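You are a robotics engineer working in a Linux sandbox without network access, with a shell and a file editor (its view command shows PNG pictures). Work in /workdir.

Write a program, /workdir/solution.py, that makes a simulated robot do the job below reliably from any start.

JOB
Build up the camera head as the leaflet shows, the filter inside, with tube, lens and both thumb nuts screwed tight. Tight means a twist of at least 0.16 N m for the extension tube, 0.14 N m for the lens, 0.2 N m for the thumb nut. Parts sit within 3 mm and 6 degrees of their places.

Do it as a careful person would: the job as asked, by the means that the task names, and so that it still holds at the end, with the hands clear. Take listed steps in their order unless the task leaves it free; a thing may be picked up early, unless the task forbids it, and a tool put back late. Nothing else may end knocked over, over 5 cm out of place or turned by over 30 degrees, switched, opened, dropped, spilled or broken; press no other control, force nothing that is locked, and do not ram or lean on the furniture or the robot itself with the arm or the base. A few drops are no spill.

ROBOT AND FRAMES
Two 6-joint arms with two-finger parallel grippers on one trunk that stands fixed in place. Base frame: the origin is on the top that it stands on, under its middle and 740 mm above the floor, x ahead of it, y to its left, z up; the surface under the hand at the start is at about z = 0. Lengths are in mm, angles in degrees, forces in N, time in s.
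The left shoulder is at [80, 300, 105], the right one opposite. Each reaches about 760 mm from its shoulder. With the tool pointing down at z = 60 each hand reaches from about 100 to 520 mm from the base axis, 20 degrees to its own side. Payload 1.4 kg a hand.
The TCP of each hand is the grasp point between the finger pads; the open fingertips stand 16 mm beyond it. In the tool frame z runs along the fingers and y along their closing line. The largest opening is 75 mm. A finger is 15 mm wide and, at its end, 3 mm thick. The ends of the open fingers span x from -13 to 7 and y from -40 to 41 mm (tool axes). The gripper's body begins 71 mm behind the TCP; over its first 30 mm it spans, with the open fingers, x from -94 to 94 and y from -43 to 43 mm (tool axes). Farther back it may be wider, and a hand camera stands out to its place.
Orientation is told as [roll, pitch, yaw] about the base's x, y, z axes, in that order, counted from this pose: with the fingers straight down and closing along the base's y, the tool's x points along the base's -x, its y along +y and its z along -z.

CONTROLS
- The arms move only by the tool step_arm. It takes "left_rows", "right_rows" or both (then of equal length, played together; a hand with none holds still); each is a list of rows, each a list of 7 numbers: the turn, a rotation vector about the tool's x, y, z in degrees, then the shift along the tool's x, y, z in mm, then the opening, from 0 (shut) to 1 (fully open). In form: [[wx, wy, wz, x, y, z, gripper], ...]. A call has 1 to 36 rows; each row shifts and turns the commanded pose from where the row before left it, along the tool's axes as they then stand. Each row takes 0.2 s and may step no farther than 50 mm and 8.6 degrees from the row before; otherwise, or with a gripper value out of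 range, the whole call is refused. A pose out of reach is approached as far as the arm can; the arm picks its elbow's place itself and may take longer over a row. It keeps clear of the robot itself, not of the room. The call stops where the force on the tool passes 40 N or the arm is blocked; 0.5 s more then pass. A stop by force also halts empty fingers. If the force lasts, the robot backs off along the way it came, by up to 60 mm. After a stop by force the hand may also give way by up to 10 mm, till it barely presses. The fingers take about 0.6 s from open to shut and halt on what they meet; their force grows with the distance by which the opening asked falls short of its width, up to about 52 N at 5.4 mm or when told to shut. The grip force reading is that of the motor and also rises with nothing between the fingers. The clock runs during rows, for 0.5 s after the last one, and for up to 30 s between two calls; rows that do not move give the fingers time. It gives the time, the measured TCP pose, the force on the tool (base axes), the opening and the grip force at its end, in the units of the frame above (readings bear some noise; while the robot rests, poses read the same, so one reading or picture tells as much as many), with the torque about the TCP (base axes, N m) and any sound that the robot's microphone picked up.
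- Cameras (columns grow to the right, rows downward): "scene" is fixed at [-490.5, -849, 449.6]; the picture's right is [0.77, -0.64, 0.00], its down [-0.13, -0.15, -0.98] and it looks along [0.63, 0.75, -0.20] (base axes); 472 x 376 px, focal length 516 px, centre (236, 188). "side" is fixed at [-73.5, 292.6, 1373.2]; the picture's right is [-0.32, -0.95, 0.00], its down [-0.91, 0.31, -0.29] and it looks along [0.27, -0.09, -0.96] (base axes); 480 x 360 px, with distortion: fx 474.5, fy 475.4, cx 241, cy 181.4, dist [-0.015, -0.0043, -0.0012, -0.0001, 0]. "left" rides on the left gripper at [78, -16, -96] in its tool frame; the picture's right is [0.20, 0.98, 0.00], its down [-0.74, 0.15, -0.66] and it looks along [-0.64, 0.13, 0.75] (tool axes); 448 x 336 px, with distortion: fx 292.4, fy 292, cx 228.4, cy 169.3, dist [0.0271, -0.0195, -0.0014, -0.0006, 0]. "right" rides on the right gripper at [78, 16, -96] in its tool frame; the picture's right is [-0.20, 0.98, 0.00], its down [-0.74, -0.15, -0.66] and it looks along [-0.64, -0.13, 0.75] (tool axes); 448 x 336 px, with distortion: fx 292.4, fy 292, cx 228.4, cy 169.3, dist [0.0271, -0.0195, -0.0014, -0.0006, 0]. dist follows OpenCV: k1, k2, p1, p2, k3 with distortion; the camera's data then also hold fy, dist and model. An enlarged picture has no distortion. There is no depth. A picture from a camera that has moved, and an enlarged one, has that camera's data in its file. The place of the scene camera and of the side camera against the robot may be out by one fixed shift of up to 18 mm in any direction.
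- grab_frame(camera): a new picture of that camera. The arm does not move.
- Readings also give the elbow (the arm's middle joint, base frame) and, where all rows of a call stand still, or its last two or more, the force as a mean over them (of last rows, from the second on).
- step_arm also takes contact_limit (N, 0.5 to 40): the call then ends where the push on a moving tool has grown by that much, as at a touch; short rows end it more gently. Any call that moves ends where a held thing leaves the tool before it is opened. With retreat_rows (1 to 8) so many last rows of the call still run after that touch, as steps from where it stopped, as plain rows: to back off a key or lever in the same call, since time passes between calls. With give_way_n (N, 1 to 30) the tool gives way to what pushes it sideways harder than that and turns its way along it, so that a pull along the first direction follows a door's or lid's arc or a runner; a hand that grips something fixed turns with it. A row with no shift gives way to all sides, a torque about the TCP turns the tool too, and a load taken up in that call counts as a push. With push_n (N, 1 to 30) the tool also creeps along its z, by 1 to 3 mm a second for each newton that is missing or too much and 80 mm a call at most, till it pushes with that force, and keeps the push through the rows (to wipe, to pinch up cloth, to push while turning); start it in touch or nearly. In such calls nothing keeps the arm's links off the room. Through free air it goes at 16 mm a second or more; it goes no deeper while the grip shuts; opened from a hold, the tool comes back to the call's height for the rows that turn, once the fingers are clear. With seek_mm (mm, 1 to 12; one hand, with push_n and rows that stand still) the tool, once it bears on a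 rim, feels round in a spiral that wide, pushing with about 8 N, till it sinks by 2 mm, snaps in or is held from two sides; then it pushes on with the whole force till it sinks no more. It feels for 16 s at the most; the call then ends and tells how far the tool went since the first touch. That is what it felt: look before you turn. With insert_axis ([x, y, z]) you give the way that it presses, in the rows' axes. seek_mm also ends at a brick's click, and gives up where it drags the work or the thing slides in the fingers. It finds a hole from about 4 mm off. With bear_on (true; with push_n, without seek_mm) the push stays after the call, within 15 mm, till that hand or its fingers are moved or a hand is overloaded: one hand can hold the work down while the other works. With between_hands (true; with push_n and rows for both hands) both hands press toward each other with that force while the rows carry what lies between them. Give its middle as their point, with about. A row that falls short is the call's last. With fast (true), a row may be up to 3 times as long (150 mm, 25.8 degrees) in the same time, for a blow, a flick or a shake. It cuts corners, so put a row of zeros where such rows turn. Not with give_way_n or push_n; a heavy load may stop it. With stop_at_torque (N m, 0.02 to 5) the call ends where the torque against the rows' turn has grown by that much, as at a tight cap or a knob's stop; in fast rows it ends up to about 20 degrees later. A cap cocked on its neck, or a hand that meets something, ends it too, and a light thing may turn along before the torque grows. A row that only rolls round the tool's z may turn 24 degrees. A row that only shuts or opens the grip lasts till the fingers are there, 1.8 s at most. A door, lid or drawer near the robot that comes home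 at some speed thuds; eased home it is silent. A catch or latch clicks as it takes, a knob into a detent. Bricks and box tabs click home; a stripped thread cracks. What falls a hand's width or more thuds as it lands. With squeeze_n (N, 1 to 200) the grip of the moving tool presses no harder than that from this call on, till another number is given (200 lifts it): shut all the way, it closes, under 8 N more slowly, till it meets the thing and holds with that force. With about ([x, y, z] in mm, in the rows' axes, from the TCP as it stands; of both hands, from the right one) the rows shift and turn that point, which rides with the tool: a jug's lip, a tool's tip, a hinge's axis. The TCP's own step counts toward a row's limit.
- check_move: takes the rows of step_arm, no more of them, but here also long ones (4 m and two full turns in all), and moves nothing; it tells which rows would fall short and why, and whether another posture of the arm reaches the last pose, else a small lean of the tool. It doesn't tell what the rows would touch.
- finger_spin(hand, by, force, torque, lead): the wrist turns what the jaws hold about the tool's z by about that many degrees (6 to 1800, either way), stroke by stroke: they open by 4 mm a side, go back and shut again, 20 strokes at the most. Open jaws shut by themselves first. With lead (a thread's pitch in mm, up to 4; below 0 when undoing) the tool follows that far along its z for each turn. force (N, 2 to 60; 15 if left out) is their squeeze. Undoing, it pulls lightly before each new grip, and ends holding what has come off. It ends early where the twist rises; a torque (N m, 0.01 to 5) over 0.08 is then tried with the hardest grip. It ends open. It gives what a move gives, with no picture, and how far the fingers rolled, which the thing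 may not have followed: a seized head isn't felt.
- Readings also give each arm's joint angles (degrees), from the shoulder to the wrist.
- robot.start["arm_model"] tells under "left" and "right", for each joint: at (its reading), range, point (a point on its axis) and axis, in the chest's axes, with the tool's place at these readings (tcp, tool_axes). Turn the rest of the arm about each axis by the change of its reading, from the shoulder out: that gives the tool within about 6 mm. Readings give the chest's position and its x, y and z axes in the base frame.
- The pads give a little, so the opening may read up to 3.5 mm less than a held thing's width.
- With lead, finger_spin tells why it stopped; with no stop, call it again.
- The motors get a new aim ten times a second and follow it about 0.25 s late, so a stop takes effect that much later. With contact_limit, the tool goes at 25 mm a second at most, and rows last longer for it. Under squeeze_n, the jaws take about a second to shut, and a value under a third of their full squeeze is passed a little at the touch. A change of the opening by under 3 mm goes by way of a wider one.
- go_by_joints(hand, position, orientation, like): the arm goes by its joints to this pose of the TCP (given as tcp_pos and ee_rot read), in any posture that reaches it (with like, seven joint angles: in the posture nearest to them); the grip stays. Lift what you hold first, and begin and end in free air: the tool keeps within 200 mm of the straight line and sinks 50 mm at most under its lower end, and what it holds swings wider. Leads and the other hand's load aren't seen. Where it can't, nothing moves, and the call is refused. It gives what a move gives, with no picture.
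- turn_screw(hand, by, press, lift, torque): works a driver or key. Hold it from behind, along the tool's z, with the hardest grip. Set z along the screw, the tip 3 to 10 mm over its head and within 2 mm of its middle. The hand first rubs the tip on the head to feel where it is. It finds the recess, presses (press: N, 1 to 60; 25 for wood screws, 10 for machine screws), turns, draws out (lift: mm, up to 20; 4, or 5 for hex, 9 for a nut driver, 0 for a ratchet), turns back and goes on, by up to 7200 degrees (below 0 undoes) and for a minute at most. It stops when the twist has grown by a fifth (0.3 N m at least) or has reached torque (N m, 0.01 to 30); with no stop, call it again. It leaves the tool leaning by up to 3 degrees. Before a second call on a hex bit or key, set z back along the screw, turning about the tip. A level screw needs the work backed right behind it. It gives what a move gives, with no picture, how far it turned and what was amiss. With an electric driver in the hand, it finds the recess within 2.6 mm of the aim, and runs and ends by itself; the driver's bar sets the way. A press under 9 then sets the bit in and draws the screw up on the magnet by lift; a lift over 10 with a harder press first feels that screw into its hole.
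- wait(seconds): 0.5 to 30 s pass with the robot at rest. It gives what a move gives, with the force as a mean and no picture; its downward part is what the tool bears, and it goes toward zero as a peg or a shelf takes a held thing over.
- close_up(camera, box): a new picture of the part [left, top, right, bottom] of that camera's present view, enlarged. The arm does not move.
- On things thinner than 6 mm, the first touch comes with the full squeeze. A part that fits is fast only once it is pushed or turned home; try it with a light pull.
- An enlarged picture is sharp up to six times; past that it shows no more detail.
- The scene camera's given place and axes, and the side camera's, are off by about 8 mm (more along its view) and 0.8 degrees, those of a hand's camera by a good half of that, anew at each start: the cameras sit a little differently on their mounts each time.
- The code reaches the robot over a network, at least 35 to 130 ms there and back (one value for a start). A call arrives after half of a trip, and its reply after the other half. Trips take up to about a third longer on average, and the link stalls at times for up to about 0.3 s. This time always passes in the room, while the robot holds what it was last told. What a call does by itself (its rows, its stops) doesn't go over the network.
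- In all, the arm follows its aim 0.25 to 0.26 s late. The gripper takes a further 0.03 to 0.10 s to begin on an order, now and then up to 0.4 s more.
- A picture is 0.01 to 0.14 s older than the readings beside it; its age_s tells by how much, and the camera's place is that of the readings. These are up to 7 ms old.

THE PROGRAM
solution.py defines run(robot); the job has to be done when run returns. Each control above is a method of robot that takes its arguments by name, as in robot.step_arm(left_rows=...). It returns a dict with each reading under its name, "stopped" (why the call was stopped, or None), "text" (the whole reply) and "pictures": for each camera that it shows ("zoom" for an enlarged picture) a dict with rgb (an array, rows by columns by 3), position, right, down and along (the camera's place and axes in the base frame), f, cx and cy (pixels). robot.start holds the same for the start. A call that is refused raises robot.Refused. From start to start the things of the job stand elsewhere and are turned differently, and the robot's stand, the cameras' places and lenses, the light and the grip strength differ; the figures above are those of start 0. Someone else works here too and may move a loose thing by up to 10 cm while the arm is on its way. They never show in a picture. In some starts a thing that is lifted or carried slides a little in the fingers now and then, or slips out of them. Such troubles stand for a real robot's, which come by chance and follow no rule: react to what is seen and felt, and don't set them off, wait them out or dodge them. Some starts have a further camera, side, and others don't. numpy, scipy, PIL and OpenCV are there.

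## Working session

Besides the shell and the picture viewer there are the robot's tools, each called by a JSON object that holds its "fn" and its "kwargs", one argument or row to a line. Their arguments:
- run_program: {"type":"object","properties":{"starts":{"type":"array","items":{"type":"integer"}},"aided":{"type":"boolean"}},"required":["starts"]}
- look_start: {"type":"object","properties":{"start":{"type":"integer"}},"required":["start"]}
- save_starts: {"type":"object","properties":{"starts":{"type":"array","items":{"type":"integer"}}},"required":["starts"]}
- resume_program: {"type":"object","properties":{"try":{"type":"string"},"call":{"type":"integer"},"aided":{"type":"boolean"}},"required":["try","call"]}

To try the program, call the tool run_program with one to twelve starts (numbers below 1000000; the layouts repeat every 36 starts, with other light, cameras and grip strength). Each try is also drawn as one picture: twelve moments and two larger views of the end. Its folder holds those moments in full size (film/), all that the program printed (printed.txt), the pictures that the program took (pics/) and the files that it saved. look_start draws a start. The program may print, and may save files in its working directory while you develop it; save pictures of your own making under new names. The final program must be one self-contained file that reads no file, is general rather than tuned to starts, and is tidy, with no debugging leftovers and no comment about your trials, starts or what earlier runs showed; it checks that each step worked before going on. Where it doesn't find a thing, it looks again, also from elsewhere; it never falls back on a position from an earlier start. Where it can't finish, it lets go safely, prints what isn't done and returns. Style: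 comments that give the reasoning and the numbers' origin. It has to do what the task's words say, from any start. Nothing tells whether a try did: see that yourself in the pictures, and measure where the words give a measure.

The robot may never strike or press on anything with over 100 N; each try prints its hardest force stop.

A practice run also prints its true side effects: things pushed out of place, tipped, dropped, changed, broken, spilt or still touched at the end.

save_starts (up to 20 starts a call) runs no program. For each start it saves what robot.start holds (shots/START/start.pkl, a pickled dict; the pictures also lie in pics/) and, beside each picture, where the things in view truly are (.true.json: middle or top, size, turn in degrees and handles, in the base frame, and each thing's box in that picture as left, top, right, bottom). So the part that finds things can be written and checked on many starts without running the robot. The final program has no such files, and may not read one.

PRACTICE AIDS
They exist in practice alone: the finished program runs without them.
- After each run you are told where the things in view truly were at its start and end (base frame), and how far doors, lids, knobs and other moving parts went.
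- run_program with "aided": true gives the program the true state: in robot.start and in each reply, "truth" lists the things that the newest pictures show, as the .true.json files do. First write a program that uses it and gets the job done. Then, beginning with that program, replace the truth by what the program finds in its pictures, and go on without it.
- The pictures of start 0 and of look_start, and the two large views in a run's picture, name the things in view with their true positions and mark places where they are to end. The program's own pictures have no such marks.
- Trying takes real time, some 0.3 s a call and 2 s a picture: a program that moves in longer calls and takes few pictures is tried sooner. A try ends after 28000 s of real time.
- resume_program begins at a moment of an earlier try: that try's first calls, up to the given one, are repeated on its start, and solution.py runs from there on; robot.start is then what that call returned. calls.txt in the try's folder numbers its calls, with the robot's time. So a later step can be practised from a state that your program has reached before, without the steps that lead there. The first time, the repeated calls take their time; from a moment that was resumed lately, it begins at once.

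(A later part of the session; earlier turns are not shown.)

```bash
cd /workdir && cat src/a_kin.py src/b_edges.py
```

```text
import cv2
import numpy as np
from scipy.spatial.transform import Rotation

# ----------------------------------------------------------------------------
# Frames and kinematics. Poses are 4 x 4 matrices; mm and degrees throughout.
# ----------------------------------------------------------------------------
UP = np.array([0.0, 0.0, 1.0])
TOOL_DOWN = np.diag([-1.0, 1.0, -1.0])
MIRROR = {"left": -1.0, "right": 1.0}
# Link sizes as robot.start["arm_model"] gives them. The fixed third joint of
# the readings is left out, so a posture has six angles.
FOOT = {"left": np.array([60.0, 300.0, 105.0]), "right": np.array([60.0, -300.0, 105.0])}
SHOULDER, UPPER_ARM, FOREARM, FOREARM_KINK, WRIST = 20.0, 264.0, 252.24, 13.76, 74.0
TCP_FROM_WRIST = np.array([44.0, 0.0, 166.3])
Q_MIN = np.array([-148.0, -88.0, 2.0, -88.0, 2.0, -118.0])
Q_MAX = np.array([173.0, 118.0, 175.0, 88.0, 178.0, 118.0])


def unit(v):
    v = np.asarray(v, float)
    return v / np.maximum(np.linalg.norm(v, axis=-1, keepdims=True), 1e-12)


def turn(rotvec):
    return cv2.Rodrigues(np.radians(np.asarray(rotvec, float)))[0]


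def turn_of(R):
    return Rotation.from_matrix(R[:3, :3]).as_rotvec(degrees=True)


def turn_onto(a, b):
    """The least turn that takes direction a to direction b."""
    axis = np.cross(a, b)
    return turn(unit(axis) * np.degrees(np.arctan2(np.linalg.norm(axis), np.dot(a, b))))


def angle_between(a, b):
    return np.degrees(np.arctan2(np.linalg.norm(np.cross(a, b)), np.dot(a, b)))


def heading(v):
    return np.degrees(np.arctan2(v[1], v[0]))


def wrap(angle, period=360.0):
    return (angle + period / 2) % period - period / 2


def frame(R=None, p=(0, 0, 0)):
    R = np.eye(3) if R is None else R[..., :3, :3]
    T = np.zeros(np.broadcast_shapes(R.shape[:-2], np.shape(p)[:-1]) + (4, 4))
    T[..., :3, :3], T[..., :3, 3], T[..., 3, 3] = R, p, 1
    return T


def inv(T):
    return np.linalg.inv(T)


def apply(T, points):
    """Points carried by one pose, or by each of a stack of poses."""
    points = np.asarray(points, float)
    if points.ndim == 1:
        return T[..., :3, :3] @ points + T[..., :3, 3]
    return points @ np.swapaxes(T[..., :3, :3], -1, -2) + T[..., None, :3, 3]


def shifted(T, by):
    return frame(T, T[..., :3, 3] + by)


def turned_about(T, R, point):
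    return frame(R, point - R @ point) @ T


def blend(A, B, s):
    return frame(A[:3, :3] @ turn(s * turn_of(inv(A) @ B)), (1 - s) * A[:3, 3] + s * B[:3, 3])


def about(axis, angles):
    """Turns about coordinate axis 0, 1 or 2, for one angle or an array of them."""
    a = np.radians(angles)
    i, j = (axis + 1) % 3, (axis + 2) % 3
    R = np.zeros(np.shape(a) + (3, 3))
    R[..., axis, axis] = 1
    R[..., i, i] = R[..., j, j] = np.cos(a)
    R[..., j, i], R[..., i, j] = np.sin(a), -np.sin(a)
    return R


def chain(hand, q):
    """The tool's pose and the places of shoulder, elbow and both wrist joints, for one posture or many."""
    m = MIRROR[hand]
    swing, lift, elbow, pitch, nod, roll = np.moveaxis(np.asarray(q, float), -1, 0)
    R = about(2, m * swing)
    places = [FOOT[hand] + SHOULDER * R[..., 0]]
    for length, slope in ((UPPER_ARM, lift), (FOREARM, lift + elbow - FOREARM_KINK), (WRIST, lift + elbow + pitch)):
        places.append(places[-1] + length * (R @ about(1, slope))[..., 2])
    R = R @ about(1, lift + elbow + pitch - 180) @ about(0, -m * (nod - 90)) @ about(2, -m * roll) @ TOOL_DOWN
    return frame(R, places[-1] + R @ TCP_FROM_WRIST), np.stack(places, axis=-2)


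def forward(hand, q):
    return chain(hand, q)[0]


def postures(hand, T):
    """Elbow-up joint angles for one pose or a stack of them; NaN out of reach."""
    m = MIRROR[hand]
    R = T[..., :3, :3]
    w = T[..., :3, 3] - R @ TCP_FROM_WRIST - FOOT[hand]
    swing = np.arctan2(w[..., 1], w[..., 0])
    c, s = np.cos(swing)[..., None], np.sin(swing)[..., None]
    ahead = c * R[..., 0, :] + s * R[..., 1, :]
    aside = c * R[..., 1, :] - s * R[..., 0, :]
    pitch = np.arctan2(-ahead[..., 2], -R[..., 2, 2]) + np.pi
    nod = np.arcsin(np.clip(aside[..., 2], -1, 1))
    roll = np.arctan2(-aside[..., 0], aside[..., 1])
    r = np.hypot(w[..., 0], w[..., 1]) - SHOULDER - WRIST * np.sin(pitch)
    z = w[..., 2] - WRIST * np.cos(pitch)
    with np.errstate(invalid="ignore"):
        bend = np.arccos((r * r + z * z - UPPER_ARM ** 2 - FOREARM ** 2) / (2 * UPPER_ARM * FOREARM))
    lift = np.arctan2(r, z) - np.arctan2(FOREARM * np.sin(bend), UPPER_ARM + FOREARM * np.cos(bend))
    elbow = bend + np.radians(FOREARM_KINK)
    q = [m * swing, lift, elbow, pitch - lift - elbow, np.pi / 2 - m * nod, -m * roll]
    return np.degrees(np.stack(q, axis=-1))


def joint_margin(hand, T):
    """Degrees left to the nearest joint stop; below zero where a pose can't be reached."""
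    q = postures(hand, T)
    return np.nan_to_num(np.minimum(q - Q_MIN, Q_MAX - q), nan=-90.0).min(axis=-1)
from a_kin import *  #DEV
from functools import cached_property
from itertools import product
from scipy.spatial import ConvexHull


# ----------------------------------------------------------------------------
# Measuring poses in pictures: the edges of a known shape are projected and
# drawn onto the edges that the picture shows.
# ----------------------------------------------------------------------------
EDGE_BINS = 12
FAINT_EDGE, CLEAR_EDGE = 2.5, 9.0   # grey levels a pixel; grain stays under the first


class Picture:
    """An undistorted picture. Points are given in the camera's frame."""

    def __init__(self, data):
        self.rgb = np.ascontiguousarray(data["rgb"], dtype=np.uint8)
        self.f = float(data["f"])
        self.centre = np.array([data["cx"], data["cy"]]) - 0.5
        self.size = np.array(self.rgb.shape[1::-1])

    def project(self, points):
        return points[..., :2] / np.maximum(points[..., 2:], 1.0) * self.f + self.centre

    def ray(self, pixels):
        xy = (np.asarray(pixels, float) - self.centre) / self.f
        return unit(np.concatenate([xy, np.ones(xy.shape[:-1] + (1,))], axis=-1))

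    def contains(self, pixels, border=3):
        return ((pixels >= border) & (pixels <= self.size - 1 - border)).all(axis=-1)

    @cached_property
    def smooth(self):
        return cv2.GaussianBlur(self.rgb.astype(np.float32), (0, 0), 0.8)

    @cached_property
    def edge_distances(self):
        """For each direction, how far every pixel is from an edge that runs that way."""
        gx = cv2.Sobel(self.smooth, cv2.CV_32F, 1, 0)
        gy = cv2.Sobel(self.smooth, cv2.CV_32F, 0, 1)
        edges = cv2.Canny(gx.astype(np.int16), gy.astype(np.int16), 16, 32, L2gradient=True) > 0
        way = np.arctan2(2 * (gx * gy).sum(2), (gx * gx - gy * gy).sum(2)) * EDGE_BINS / (2 * np.pi)
        return np.array([cv2.distanceTransform((~(edges & (abs(wrap(way - k, EDGE_BINS)) < 1.1))).astype(np.uint8),
                                               cv2.DIST_L2, 3).clip(0, 99) for k in range(EDGE_BINS)])

    def colours(self, pixels):
        grid = pixels.reshape(len(pixels), -1, 2).astype(np.float32)
        found = cv2.remap(self.smooth, grid, None, cv2.INTER_LINEAR, borderMode=cv2.BORDER_REPLICATE)
        return found.reshape(pixels.shape[:-1] + (3,))

    def nearest_edges(self, pixels, normals, reach):
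        """Along each normal: the offset of the likeliest edge, and how clear it is (0 to 1)."""
        steps = np.arange(-np.ceil(2 * reach) - 2, np.ceil(2 * reach) + 2.1)
        line = pixels[:, None] + steps[:, None] * normals[:, None]
        along = 1.5 * (normals[:, ::-1] * [1, -1])[:, None]
        before, here, after = self.colours(line - along), self.colours(line), self.colours(line + along)
        mean = (before + here + after) / 3
        slope = np.linalg.norm(mean[:, 2:] - mean[:, :-2], axis=2) / 2
        crossing = np.linalg.norm(after - before, axis=2)[:, 2:-2] / 3
        a, b, c = slope[:, :-2], slope[:, 1:-1], slope[:, 2:]
        peak = (b >= a) & (b > c) & (b > FAINT_EDGE) & (crossing < 0.5 * b + 1)
        offset = steps[2:-2] + 0.5 * (a - c) / np.minimum(a - 2 * b + c, -1e-6) * peak
        best = np.argmax(peak * np.sqrt(np.minimum(b, 40)) * np.exp(-0.5 * (offset / reach) ** 2), axis=1)
        pick = np.arange(len(pixels)), best
        return offset[pick], peak[pick] * np.minimum(b[pick] / CLEAR_EDGE, 1)


class Shape:
    """A rigid thing with z up.

    Its body is made of rounds (x, y, bore radius, radius, z0, z1), blocks (x0, y0,
    z0, x1, y1, z1) and hulls (corner points). The edges that pictures show of it are
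    circles (x, y, radius, z), sides of cylinders (x, y, radius, z0, z1) and lines.
    """

    def __init__(self, rounds=(), blocks=(), hulls=(), circles=(), sides=(), lines=()):
        self.rounds, self.blocks = list(rounds), list(blocks)
        self.hulls = [ConvexHull(corners).equations for corners in hulls]
        self.circles, self.sides, self.lines = list(circles), list(sides), list(lines)
        rim = about(2, np.arange(0, 360, 22.5))[:, :, 0]
        self.pieces = [np.vstack([(x, y, z) + r * rim for z in (z0, z1)]) for x, y, _, r, z0, z1 in rounds]
        self.pieces += [list(product(*zip(b[:3], b[3:]))) for b in blocks] + list(hulls)
        self.corners = np.vstack(self.pieces)
        self.middle = (self.corners.min(0) + self.corners.max(0)) / 2
        self.reach = np.linalg.norm(self.corners - self.middle, axis=1).max()

    @cached_property
    def skin(self):
        """Points a few mm apart on the body's surface."""
        low, high = self.corners.min(0), self.corners.max(0)
        grid = np.array(list(product(*(np.linspace(a, b, int((b - a) / 7) + 2) for a, b in zip(low, high)))))
        return np.vstack([self.corners, grid[abs(self.distance(grid) + 1.5) < 2]])

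    def edges(self, eye, step):
        """Points about step apart on the edges in sight from eye, with their directions."""
        points, ways = [], []
        for x, y, r, z in self.circles:
            a = np.linspace(0, 2 * np.pi, max(10, int(2 * np.pi * r / step)), endpoint=False)
            points.append(np.c_[x + r * np.cos(a), y + r * np.sin(a), z + 0 * a])
            ways.append(np.c_[-np.sin(a), np.cos(a), 0 * a])
        lines = list(self.lines)
        for x, y, r, z0, z1 in self.sides:
            away = np.hypot(eye[0] - x, eye[1] - y)
            for sign in (-1, 1) if away > 1.05 * r else ():
                a = np.arctan2(eye[1] - y, eye[0] - x) + sign * np.arccos(r / away)
                lines.append([(x + r * np.cos(a), y + r * np.sin(a), z) for z in (z0, z1)])
        for a, b in np.array(lines, float):
            n = max(2, int(np.linalg.norm(np.cross(b - a, unit(eye - a))) / step))
            points.append(a + (np.arange(n)[:, None] + 0.5) / n * (b - a))
            ways.append(np.tile(unit(b - a), (n, 1)))
        points, ways = np.vstack(points), np.vstack(ways)
        seen = ~self.hides(points, eye)
        return points[seen], ways[seen]

    def hides(self, points, eye, grow=-0.25):
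        """Whether the body, grown by that many mm, lies between each point and the eye."""
        d = eye - points
        d = np.where(abs(d) < 1e-9, 1e-9, d)
        hidden = np.zeros(len(points), bool)
        if not (np.linalg.norm(np.cross(self.middle - points, unit(d)), axis=1) < self.reach + 2 * abs(grow)).any():
            return hidden
        flat = (d[:, :2] ** 2).sum(1)
        for x, y, bore, r, z0, z1 in self.rounds:
            t0, t1 = (z0 - grow - points[:, 2]) / d[:, 2], (z1 + grow - points[:, 2]) / d[:, 2]
            t0, t1 = np.maximum(np.minimum(t0, t1), 0), np.minimum(np.maximum(t0, t1), 1)
            p = points[:, :2] - (x, y)
            closest = np.clip(-(p * d[:, :2]).sum(1) / flat, t0, t1)
            r0, r1, least = (np.hypot(*(p + t[:, None] * d[:, :2]).T) for t in (t0, t1, closest))
            hidden |= (t1 > t0) & (least < r + grow) & (np.maximum(r0, r1) > bore - grow)
        for block in np.array(self.blocks, float):
            t0, t1 = (block[:3] - grow - points) / d, (block[3:] + grow - points) / d
            hidden |= np.maximum(np.minimum(t0, t1).max(1), 0) < np.minimum(np.maximum(t0, t1).min(1), 1)
        for faces in self.hulls:
            height, rate = points @ faces[:, :3].T + faces[:, 3] - grow, d @ faces[:, :3].T
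            t = -height / np.where(abs(rate) < 1e-9, 1e-9, rate)
            hidden |= np.where(rate < 0, t, 0).max(1) < np.where(rate >= 0, t, 1).min(1)
        return hidden

    def distance(self, points):
        """How far points are from the body; bores count as filled."""
        x, y, z = np.moveaxis(points, -1, 0)
        gaps = [(np.hypot(x - cx, y - cy) - r, np.maximum(z0 - z, z - z1)) for cx, cy, _, r, z0, z1 in self.rounds]
        gaps += [(np.maximum(b[0] - x, x - b[3]), np.maximum(b[1] - y, y - b[4]), np.maximum(b[2] - z, z - b[5]))
                 for b in self.blocks]
        found = [np.linalg.norm(np.maximum(g, 0), axis=0) + np.minimum(np.max(g, axis=0), 0) for g in gaps]
        return np.min(found + [(points @ faces[:, :3].T + faces[:, 3]).max(-1) for faces in self.hulls], axis=0)


def outline(shape, pose, picture, hidden=None, spacing=5.0):
    """The visible edge points of a shape at pose: in the camera's frame, as pixels, and their normals."""
    points, ways = shape.edges(inv(pose)[:3, 3], spacing * np.linalg.norm(pose[:3, 3]) / picture.f)
    points, ways = apply(pose, points), ways @ pose[:3, :3].T
    pixels = picture.project(points)
    keep = picture.contains(pixels) & (points[:, 2] > 20)
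    if hidden is not None:
        keep &= ~hidden(points)
    along = unit(picture.project(points + 0.01 * ways) - pixels)
    return points[keep], pixels[keep], (along[:, ::-1] * [1, -1])[keep]


def nudged(pose, step):
    """pose turned about its own origin by step[:3] and shifted by step[3:], both in the outer axes."""
    return frame(turn(step[:3]) @ pose[:3, :3], pose[:3, 3] + step[3:])


def difference(pose, other):
    return np.r_[turn_of(pose[:3, :3] @ other[:3, :3].T), pose[:3, 3] - other[:3, 3]]


class Fit:
    """A measured pose in a camera's frame, its information matrix, and the share of edges that matched."""

    def __init__(self, pose, information, score, count):
        self.pose, self.information, self.score, self.count = pose, information, score, count


def refine(shape, picture, pose, hidden=None, prior=None, reaches=(5, 4, 3, 2, 1.5, 1.2, 1.2)):
    """Gauss-Newton on the edge offsets. prior is (pose, information) of what was known before."""
    expected, belief = prior or (pose, np.zeros((6, 6)))
    damping = np.diag([0.02] * 3 + [0.005] * 3)
    for reach in reaches:
        points, pixels, normals = outline(shape, pose, picture, hidden)
        if len(points) < 12:
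            return Fit(pose, np.zeros((6, 6)), 0.0, len(points))
        offset, clear = picture.nearest_edges(pixels, normals, reach)
        pull = np.c_[normals, -(normals * points[:, :2]).sum(1) / points[:, 2]] * picture.f / points[:, 2:]
        J = np.c_[np.radians(np.cross(points - pose[:3, 3], pull)), pull]
        step, strayed = np.zeros(6), difference(pose, expected)
        for _ in range(4):
            weight = clear / (1 + ((offset - J @ step) / (0.8 * reach)) ** 2) ** 2
            information = J.T @ (J * weight[:, None]) / reach ** 2
            step = np.linalg.solve(information + belief + damping, J.T @ (weight * offset) / reach ** 2 - belief @ strayed)
        pose = nudged(pose, step)
    score = np.mean(np.sqrt(clear) * np.exp(-0.5 * ((offset - J @ step) / 1.3) ** 2))
    return Fit(pose, information, score, len(points))


def search(shape, picture, guesses, reach, hidden=None, prior=None, tries=4, slack=3.0):
    """Slides each guess up to reach pixels over the picture and refines the best matches."""
    near = np.exp(-0.5 * (picture.edge_distances[:, ::2, ::2] / slack) ** 2)
    near -= 0.7 * np.array([cv2.blur(layer, (21, 21)) for layer in near])   # print and clutter match anything
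    n = int(reach / 2) + 1
    near = np.pad(near, ((0, 0), (n, n + 1), (n, n + 1)))
    found = []
    for pose in guesses:
        points, pixels, normals = outline(shape, pose, picture, hidden, spacing=7.0)
        if len(points) < 10:
            continue
        bins = np.round(np.arctan2(normals[:, 1], normals[:, 0]) * EDGE_BINS / np.pi).astype(int) % EDGE_BINS
        votes = np.zeros((2 * n + 1, 2 * n + 1), np.float32)
        for k, (u, v) in zip(bins, np.round(pixels / 2).astype(int)):
            votes += near[k, v:v + 2 * n + 1, u:u + 2 * n + 1]
        middle = pixels.mean(0)
        for _ in range(2):
            _, best, _, at = cv2.minMaxLoc(votes)
            swing = turn_onto(picture.ray(middle), picture.ray(middle + 2 * (np.array(at) - n)))
            found.append((best / len(points), frame(swing) @ pose))
            cv2.circle(votes, at, 4, -1e3, -1)
    found.sort(key=lambda item: -item[0])
    fits = [refine(shape, picture, pose, hidden, prior) for _, pose in found[:tries]]
    best = max(fits, key=lambda fit: fit.score, default=Fit(guesses[0], np.zeros((6, 6)), 0.0, 0))
    while 0.25 < best.score < 0.85:   # it may have caught on some of its edges only: reach farther
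        fit = max((refine(shape, picture, best.pose, hidden, prior, (far, far, 0.7 * far, 4, 3, 2, 1.5, 1.2, 1.2))
                   for far in (6, 13)), key=lambda fit: fit.score)
        if fit.score < best.score + 0.01:
            break
        best = fit
    return best
```

```bash
cd /workdir && cat src/c_shapes.py src/d_belief.py
```

```text
from b_edges import *  #DEV
from functools import lru_cache


# ----------------------------------------------------------------------------
# Shapes. All sizes were measured in enlarged pictures of the hand cameras.
# ----------------------------------------------------------------------------
def rectangle(x0, y0, x1, y1, *heights):
    corners = [(x0, y0), (x1, y0), (x1, y1), (x0, y1)]
    return [[(*corners[i - 1], z), (*corners[i], z)] for z in heights for i in range(4)]


def centred(*rows):
    return [(0, 0, *row) for row in rows]


def at_studs(*rows):
    return [(side * STUD_X, 0, *row) for side in (-1, 1) for row in rows]


STUD_X, STUD_TOP, PLATE_TOP, MOUNT_TOP = 56.0, 130.7, 50.0, 60.6
BASE = Shape(rounds=at_studs((0, 2.95, PLATE_TOP, 130)) + centred((12.9, 17.85, PLATE_TOP, MOUNT_TOP), (0, 41.9, 0, 3.8)),
             blocks=[(-67.8, -21.75, 45.9, 67.8, 21.75, PLATE_TOP), (-22, -17, 3.8, 22, 17, 45.9)],
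             circles=at_studs((1.83, STUD_TOP), (2.95, 118.1))
             + centred((17.85, MOUNT_TOP), (12.86, 59.7), (17.85, PLATE_TOP), (41.9, 3.8)),
             sides=at_studs((2.95, 52, 128.4)), lines=rectangle(-67.8, -21.75, 67.8, 21.75, PLATE_TOP, 45.9))
FILTER = Shape(rounds=centred((10, 12, 4.5, 9), (0, 12, 0, 4.5)),
               circles=centred((12, 9), (10, 9), (12, 0)), sides=centred((12, 0, 9)))
TUBE = Shape(rounds=centred((12.2, 21.3, 9, 17), (18, 21.3, 0, 9)),
             circles=centred((21.2, 17), (12.2, 16.9), (21.3, 0), (18, 0)), sides=centred((21.4, 0, 17)))
LENS = Shape(rounds=centred((0, 11.8, 0, 6), (0, 16, 6, 30), (12.3, 15.3, 30, 37)),
             circles=centred((15.3, 37), (12.3, 37), (16, 17), (16, 19), (16, 6), (11.8, 0)),
             sides=centred((11.8, 0, 6), (16, 6, 30), (15.3, 30, 37)))
SPACER = Shape(rounds=centred((3.3, 7.2, 0, 56)),
               circles=centred((7.2, 56), (7.2, 0), (3.3, 55.9), (3.3, 0.1)), sides=centred((7.2, 0, 56)))
NUT = Shape(rounds=centred((3.2, 12.3, 4, 15), (3.2, 7, 0, 4)),
            circles=centred((12.2, 15), (3.2, 15), (12.3, 4), (7, 0), (3.2, 0)), sides=centred((12.3, 4, 15), (7, 0, 4)))
LIGHT = Shape(rounds=centred((17, 28.3, 0, 16)), blocks=[(26, -11, 0, 67, 11, 10), (-67, -11, 0, -26, 11, 10)],
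              circles=centred((27.3, 16), (18, 16), (28.3, 0)) + at_studs((3.5, 10), (3.5, 0)),
              lines=rectangle(26, -11, 67, 11, 0, 10) + rectangle(-67, -11, -26, 11, 0, 10))
# The board's two pegs are given for either way round, as its outline does not tell which.
BOARD = Shape(rounds=[(s * x, -30 * s, 0, 3.5, 6, 22) for x in (0, 50) for s in (-1, 1)],
              blocks=[(-85, -60, 0, 85, 60, 6)], lines=rectangle(-85, -60, 85, 60, 6))
REST = Shape(blocks=[(-48, -22, 0, -36, 22, 12), (36, -22, 0, 48, 22, 12), (-36, -6, 0, 36, 6, 6)],
             lines=rectangle(-48, -22, -36, 22, 0, 12) + rectangle(36, -22, 48, 22, 0, 12) + rectangle(-38, -6, 38, 6, 4))
LEAFLET = Shape(hulls=[[(x, y, z) for x in (-210, 210) for y, z in ((-97, 0), (97, 0), (50, 265), (42, 265))]],
                lines=[[(-210, -97, 0), (210, -97, 0)]] + [[(x, -97, 0), (x, 42, 265)] for x in (-210, 210)])
CARTON = Shape(blocks=[(-108, -61, 0, 108, 61, 66)], lines=rectangle(-108, -61, 108, 61, 0, 66))
# The robot's pole and the feet of its arms.
POLE = Shape(rounds=centred((0, 55, 0, 70), (0, 28, 0, 700)))
ARM_FOOT = Shape(rounds=centred((0, 55, 0, 140)), blocks=[(-42, -102, 0, 42, 102, 42)])
ARM_LINK = Shape(rounds=centred((0, 50, -40, 300)))

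# Cuts through a finger: z, front x, back x, thickness, and how far the inner
# face stands back from the jaw's gap at the front and at the back.
FINGER_CUTS = np.array([(13.9, 6.1, -5.7, 2.9, -0.1, -0.1), (-11.8, 6.4, -28.0, 7.1, 0.45, 0.6),
                        (-28.0, 7.75, -42.4, 12.1, 1.2, 1.7), (-52.0, 8.0, -84.0, 22.0, 2.4, 2.4),
                        (-71.0, 9.0, -96.0, 28.0, 2.4, 2.4)])
FINGER_END = 16.0
WIDEST = 75.0


@lru_cache(maxsize=None)
def gripper_shape(gap):
    """The gripper as cameras see it, in the tool's frame."""
    hulls, lines = [], []
    for side in (-1, 1):
        cuts = [[(x, side * (gap / 2 + y), z) for x, y in ((front, a), (front, thick), (back, b), (back, 0.6 * thick))]
                for z, front, back, thick, a, b in FINGER_CUTS]
        hulls += [a + b for a, b in zip(cuts, cuts[1:])]
        lines += [(cuts[k][i], cuts[k + 1][i]) for k in range(3) for i in range(3) if (k, i) != (2, 2)]
        lines += [(cuts[0][0], cuts[0][1]), (cuts[0][0], cuts[0][2])]
    return Shape(hulls=hulls, lines=lines, rounds=[(-44, 0, 0, 38, -245, -90)],
                 blocks=[(-94, -43, -92, 14, 43, -62)])


@lru_cache(maxsize=None)
def gripper_balls(hand, gap):
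    """The gripper as balls (x, y, z, radius) in the tool's frame, for keeping clear of things."""
    balls = []
    for z in np.r_[FINGER_END, 12:-72:-6]:
        front, back, thick = (np.interp(-z, -FINGER_CUTS[:, 0], FINGER_CUTS[:, i]) for i in (1, 2, 3))
        for s in np.linspace(0, 1, int((front - back) / max(4, 0.45 * thick)) + 1):
            r = thick * (1 - 0.4 * s) / 2
            balls += [(front - r + s * (back - front + 2 * r), side * (gap / 2 + r), min(z, FINGER_END - r), r)
                      for side in (-1, 1)]
    balls += [(x, y, -81, 10) for x in range(-84, 7, 15) for y in range(-33, 34, 11)]
    balls += [(-44, 0, z, 40) for z in (-115, -145, -175, -205)]
    camera = np.array([82, 17 * MIRROR[hand], -100])
    balls += [(*camera, 22)] + [(*(camera + s * ((-15, 0, -125) - camera)), 9) for s in np.linspace(0.2, 0.9, 7)]
    return np.array(balls)
from c_shapes import *  #DEV


# ----------------------------------------------------------------------------
# Calibration. The fingers lie some degrees and millimetres from where the motors
# read them, so one Kalman filter learns both arms from the camera base, which is
# bolted down, and from the fingers in each hand's own camera.
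# ----------------------------------------------------------------------------
def camera_mount(hand):
    """A hand camera's nominal pose in its tool's frame, from the robot's description."""
    m = MIRROR[hand]
    right, along = unit([-0.2031 * m, 0.9792, 0]), unit([-0.6428, -0.1333 * m, 0.7544])
    return frame(np.c_[right, np.cross(along, right), along], (78, 16 * m, -96))


class Belief:
    # Standard deviations before any look; poses are three turns, then three shifts.
    # "play" is the part of a joint's error that changes whenever it moves.
    ARM_DOUBT = {"root": [0.4, 0.4, 0.05, 1.5, 1.5, 1.5], "zero": [1.5, 1, 1, 3, 3, 3],
                 "mount": [0.4, 0.4, 0.4, 5, 5, 5], "play": [0.12, 0.1, 0.1, 0.15, 0.15, 0.15]}

    def __init__(self):
        doubts = {(hand, name): sd for hand in MIRROR for name, sd in self.ARM_DOUBT.items()}
        doubts.update(base=[1] * 6, held=[1] * 6)
        self.slots = {key: np.arange(6 * i, 6 * i + 6) for i, key in enumerate(doubts)}
        self.covariance = np.diag(np.ravel(list(doubts.values())) ** 2.0)
        self.x = np.zeros(len(self.covariance))
        self.nominal = {(hand, "mount"): camera_mount(hand) for hand in MIRROR}
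        self.nominal.update({(hand, "root"): frame(p=FOOT[hand]) for hand in MIRROR})

    def __getitem__(self, key):
        return self.x[self.slots[key]]

    def pose(self, key):
        return nudged(self.nominal[key], self[key])

    def restart(self, key, pose, doubt):
        slot = self.slots[key]
        self.nominal[key], self.x[slot] = pose, 0
        self.covariance[slot] = self.covariance[:, slot] = 0
        self.covariance[slot, slot] = np.square(doubt)

    def moved(self, hand, travel):
        slot, kept = self.slots[hand, "play"], np.exp(-abs(travel) / 0.7)
        self.x[slot] *= kept
        self.covariance[slot] *= kept[:, None]
        self.covariance[:, slot] *= kept
        self.covariance[slot, slot] += (1 - kept ** 2) * np.square(self.ARM_DOUBT["play"])

    def root(self, hand):
        return self.pose((hand, "root")) @ frame(p=-FOOT[hand])

    def tool(self, hand, q):
        """Where the tool truly is when the motors read q."""
        return self.root(hand) @ forward(hand, q + self[hand, "zero"] + self[hand, "play"])

    def postures(self, hand, T):
        """What the motors read when the tool truly is at T."""
        return postures(hand, inv(self.root(hand)) @ T) - self[hand, "zero"] - self[hand, "play"]

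    def camera(self, hand, q):
        return self.tool(hand, q) @ self.pose((hand, "mount"))

    def slopes(self, predict):
        """The pose that predict() gives, and how it changes with each number of the state."""
        x, pose, columns = self.x, predict(), []
        for step in 0.01 * np.eye(len(x)):
            self.x = x + step
            columns.append(difference(predict(), pose) / 0.01)
        self.x = x
        return pose, np.array(columns).T

    def learn(self, predict, fit):
        """Takes in a measured pose that predict() should give. One that is far off is refused."""
        sight, distance = unit(fit.pose[:3, 3]), np.linalg.norm(fit.pose[:3, 3])
        noise = inv(fit.information + 1e-4 * np.eye(6)) + np.diag([0.05 ** 2] * 3 + [0.1 ** 2] * 3)
        noise[3:, 3:] += np.outer(sight, sight) * (0.003 * distance) ** 2   # blur makes things look a little larger or smaller
        before = self.x
        for _ in range(3):
            pose, H = self.slopes(predict)
            surprise = difference(fit.pose, pose) + H @ (self.x - before)
            weight = inv(H @ self.covariance @ H.T + noise)
            gain = self.covariance @ H.T @ weight
            last, self.x = self.x, before + gain @ surprise
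            if abs(self.x - last).max() < 1:
                break
        self.last_surprise = surprise @ weight @ surprise  #DEV
        if surprise @ weight @ surprise > 60:
            self.x = before
            return False
        self.covariance -= gain @ H @ self.covariance
        self.covariance = (self.covariance + self.covariance.T) / 2
        return True
```

```bash
cd /workdir && cat src/e_hand.py
```

```text
from d_belief import *  #DEV


# ----------------------------------------------------------------------------
# Moving an arm.
# ----------------------------------------------------------------------------
# Friction leaves each joint this many degrees short of its aim, and the arm's
# weight draws two of them on.
DEAD_BAND = np.array([0.2, 0.5, 0.5, 0.38, 0.38, 0.4])
SAG = np.array([0.0, 0.2, 0.12, 0.0, 0.0, 0.0])
PERCH = np.array([0.0, -35.0, 86.0, 84.0, 85.0, 95.0])   # drawn in and high up, the camera looking down
BRISK, CARRYING, GENTLE = 170.0, 110.0, 25.0             # mm/s
ROW_TIME = 0.2


class Trouble(Exception):
    """A step did not go as planned."""


class Thing:
    def __init__(self, shape, pose, kind=None):
        self.shape, self.pose, self.kind = shape, pose, kind
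        self.on_base = None   # its pose in the camera base's frame, once it is built in

    @property
    def middle(self):
        return apply(self.pose, self.shape.middle)

    def distance(self, points):
        return self.shape.distance(apply(inv(self.pose), points))


class Cell:
    """The robot and what is known of the things round it."""

    def __init__(self, robot):
        self.robot, self.belief = robot, Belief()
        self.things = [Thing(POLE, frame())] + [Thing(ARM_FOOT, frame(p=p * (1, 1, 0))) for p in FOOT.values()]
        self.base = None
        self.hands = [Hand(self, name) for name in MIRROR]
        self.hands[0].other, self.hands[1].other = self.hands[::-1]

    def call(self, control, **arguments):
        reply = getattr(self.robot, control)(**arguments)
        for hand in self.hands:
            hand.read(reply)
        self.refresh()
        return reply

    def refresh(self):
        """Brings the poses of the base, of what is built on it and of what is held up to date."""
        if self.base:
            self.base.pose = self.belief.pose("base")
        for thing in self.things:
            if thing.on_base is not None:
                thing.pose = self.base.pose @ thing.on_base
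        for hand in self.hands:
            if hand.load:
                hand.load.pose = hand.pose @ self.belief.pose("held")


class Hand:
    def __init__(self, cell, name):
        self.cell, self.belief, self.name = cell, cell.belief, name
        self.q, self.load, self.other = PERCH, None, None
        self.read(cell.robot.start)
        self.aim, self.opening = forward(name, self.q), WIDEST

    def read(self, reply):
        if self.name + "_tcp_pos" not in reply:
            return
        R = Rotation.from_euler("xyz", reply[self.name + "_ee_rot"], degrees=True).as_matrix() @ TOOL_DOWN
        q = postures(self.name, frame(R, reply[self.name + "_tcp_pos"]))
        self.belief.moved(self.name, np.maximum(abs(q - self.q) - 0.04, 0))
        self.q, self.gap = q, min(round(4 * reply[self.name + "_finger_gap"]) / 4, WIDEST)

    @property
    def pose(self):
        return self.belief.tool(self.name, self.q)

    def postures(self, T):
        return self.belief.postures(self.name, T)

    def margin(self, q):
        """Degrees left to the nearest joint stop, as read or truly; below zero where a pose is out of reach."""
        true = q + self.belief[self.name, "zero"]
        return np.nan_to_num(np.minimum(np.minimum(q, true) - Q_MIN, Q_MAX - np.maximum(q, true)), nan=-90.0).min(axis=-1)

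    def bodies(self):
        """Upper arm, forearm and gripper, as things in the other hand's way or view."""
        places = chain(self.name, self.q)[1]
        links = [Thing(ARM_LINK, frame(turn_onto(UP, b - a), a)) for a, b in zip(places[:2], places[1:3])]
        return links + [Thing(gripper_shape(self.gap), self.pose)]

    def clearance(self, q, gap=None, ignore=(), load=None, bench=True):
        """For each posture, the least distance of arm and load from anything else.

        load is a shape and its pose, or poses, in the tool's frame; by default what the hand holds.
        """
        q = np.asarray(q)
        tools, places = self.belief.tool(self.name, q), chain(self.name, q)[1]
        balls = gripper_balls(self.name, round(self.gap if gap is None else gap))
        s = np.linspace(0, 1, 6)[:, None]
        points = [apply(tools, balls[:, :3]), places[:, 1:2] * (1 - s) + places[:, 2:3] * s]
        radii = [balls[:, 3], np.full(len(s), 50)]
        if load is None and self.load:
            load = self.load.shape, self.belief.pose("held")
        if load:
            points.append(apply(tools @ load[1], load[0].skin))
            radii.append(np.zeros(len(load[0].skin)))
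        points, radii = np.concatenate(points, axis=1), np.concatenate(radii)
        least = np.minimum((points[..., 2] - radii).min(axis=1), 60) if bench else np.full(len(q), 60.0)
        for thing in self.cell.things + self.other.bodies():
            if thing is self.load or thing in ignore:
                continue
            corners = apply(thing.pose, thing.shape.corners)
            outside = np.maximum(corners.min(0) - points, points - corners.max(0)).max(axis=-1) - radii
            rows, columns = np.nonzero(outside < least[:, None])
            if len(rows):
                np.minimum.at(least, rows, thing.distance(points[rows, columns]) - radii[columns])
        return least

    def synchronise(self):
        """Makes the robot's aim known again by setting it to where the arm is."""
        self.aim = forward(self.name, np.clip(self.q, Q_MIN + 0.5, Q_MAX - 0.5))
        angles = Rotation.from_matrix(self.aim[:3, :3] @ TOOL_DOWN).as_euler("xyz", degrees=True)
        self.cell.call("go_by_joints", hand=self.name, position=self.aim[:3, 3].tolist(), orientation=angles.tolist(),
                       like=np.insert(self.q, 2, 0).tolist())

    def send(self, aims, **options):
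        for first in range(0, len(aims), 36):
            rows = []
            for aim in aims[first:first + 36]:
                step, self.aim = inv(self.aim) @ aim, aim
                rows.append(np.r_[turn_of(step), step[:3, 3], self.opening / WIDEST].round(5).tolist())
            reply = self.cell.call("step_arm", **{self.name + "_rows": rows}, **options)
            if reply["stopped"]:
                self.synchronise()
                raise Trouble(f"the {self.name} arm stopped: {reply['stopped']}")
        return reply

    def play(self, path):
        """One row for each posture, aimed ahead by what friction will take."""
        lean, aims = 0, []
        for before, q in zip([self.q, *path], path):
            lean = np.clip(lean + (q - before) / 0.05, -1, 1)
            aims.append(forward(self.name, np.clip(q + lean * DEAD_BAND - SAG, Q_MIN, Q_MAX)))
        return self.send(aims + aims[-1:])

    def spread(self, waypoints):
        """Postures at short steps through the waypoints, and the way gone at each; a degree counts as 5 mm."""
        path = np.vstack([waypoints[0]] + [np.linspace(a, b, int(abs(b - a).max() / 1.5) + 2)[1:]
                                           for a, b in zip(waypoints, waypoints[1:])])
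        tools = forward(self.name, path)
        steps = inv(tools[:-1]) @ tools[1:]
        lengths = np.maximum(np.linalg.norm(steps[:, :3, 3], axis=1),
                             5 * np.degrees(Rotation.from_matrix(steps[:, :3, :3]).magnitude()))
        return path, np.r_[0, np.cumsum(np.maximum(lengths, 3 * abs(np.diff(path, axis=0)).max(axis=1)) + 1e-6)]

    def glide(self, waypoints, speed):
        """Through these postures, easing in and out."""
        if self.margin(np.array(waypoints)).min() < -5:
            raise Trouble(f"a pose is out of the {self.name} arm's reach")
        path, gone = self.spread([self.q, *waypoints])
        rows = np.arange(int(gone[-1] / (speed * ROW_TIME)) + 3)
        times = np.cumsum(np.minimum(np.minimum(rows, rows[::-1]) + 1, 3))
        return self.play(np.array([np.interp(times / times[-1] * gone[-1], gone, joint) for joint in path.T]).T)

    def line(self, T, speed):
        here = self.pose
        return self.glide(self.postures(np.array([blend(here, T, s) for s in np.linspace(0.1, 1, 10)])), speed)

    def travel(self, goal):
        """To a posture by the joints, with the arm raised or drawn in as far as it takes to clear everything."""
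        def lifted(q):
            raised = [q - (0, by, 0, 0, 0, 0) for by in (0, 6, 13, 22, 35, 50) if q[1] - by > -45 or not by]
            return [[p] for p in raised] + [[p, np.r_[q[0], PERCH[1:3], q[3:]]] for p in raised[::3]]

        wanted = min(20, *self.clearance([self.q, goal])) - 1
        routes = [out + back[::-1] + [goal] for out in lifted(self.q) for back in lifted(goal)]
        best, best_room = None, min(wanted, 2)
        for route in sorted(routes, key=lambda route: abs(np.diff([self.q, *route], axis=0))[:, :3].sum()):
            room = self.clearance(self.spread([self.q, *route])[0]).min()
            if room > best_room:
                best, best_room = route, room
            if room > wanted:
                break
        if best is None:
            raise Trouble(f"the {self.name} arm has no free way")
        self.glide(best, CARRYING if self.load else BRISK)

    def park(self):
        if abs(self.q - PERCH).max() > 3:
            self.travel(PERCH)

    def settle(self, T, point, sideways, upright=1.0, tries=8):
        """Corrects till that point of the tool is within so many mm of where it would be with the tool at T.

        Every move of a joint ends a little at random, so the last bit is left to those with the
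        shortest levers: the two that tip the wrist, and the shoulder for the height.
        """
        for _ in range(tries):
            miss = apply(T, point) - apply(self.pose, point)
            askew = np.linalg.norm(difference(T, self.pose)[:3])
            if np.hypot(*miss[:2]) < sideways and abs(miss[2]) < upright and askew < 1.2:
                return True
            step = self.postures(T) - self.q
            if np.hypot(*miss[:2]) < 2.0 and askew < 0.8:
                fine = np.eye(6)[[1, 3, 4]]
                levers = (apply(self.belief.tool(self.name, self.q + 0.1 * fine), point) - apply(self.pose, point)) / 0.1
                angles = np.linalg.solve(levers @ levers.T + 0.2 * np.eye(3), levers @ miss)
                if np.linalg.norm(angles @ levers - miss) < sideways / 2:
                    matters = abs(angles) * np.linalg.norm(levers, axis=1) > 0.6 * np.array([upright, sideways, sideways])
                    step = (angles * matters) @ fine
            if np.isnan(step).any():
                break
            self.play([self.q + step]) if abs(step).max() < 2 else self.glide([self.q + step], 2 * GENTLE)
        return False

    def set_jaws(self, opening, squeeze=200):
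        self.opening = float(np.clip(opening, 0, WIDEST))
        self.send([self.aim] * 2, squeeze_n=squeeze)
```

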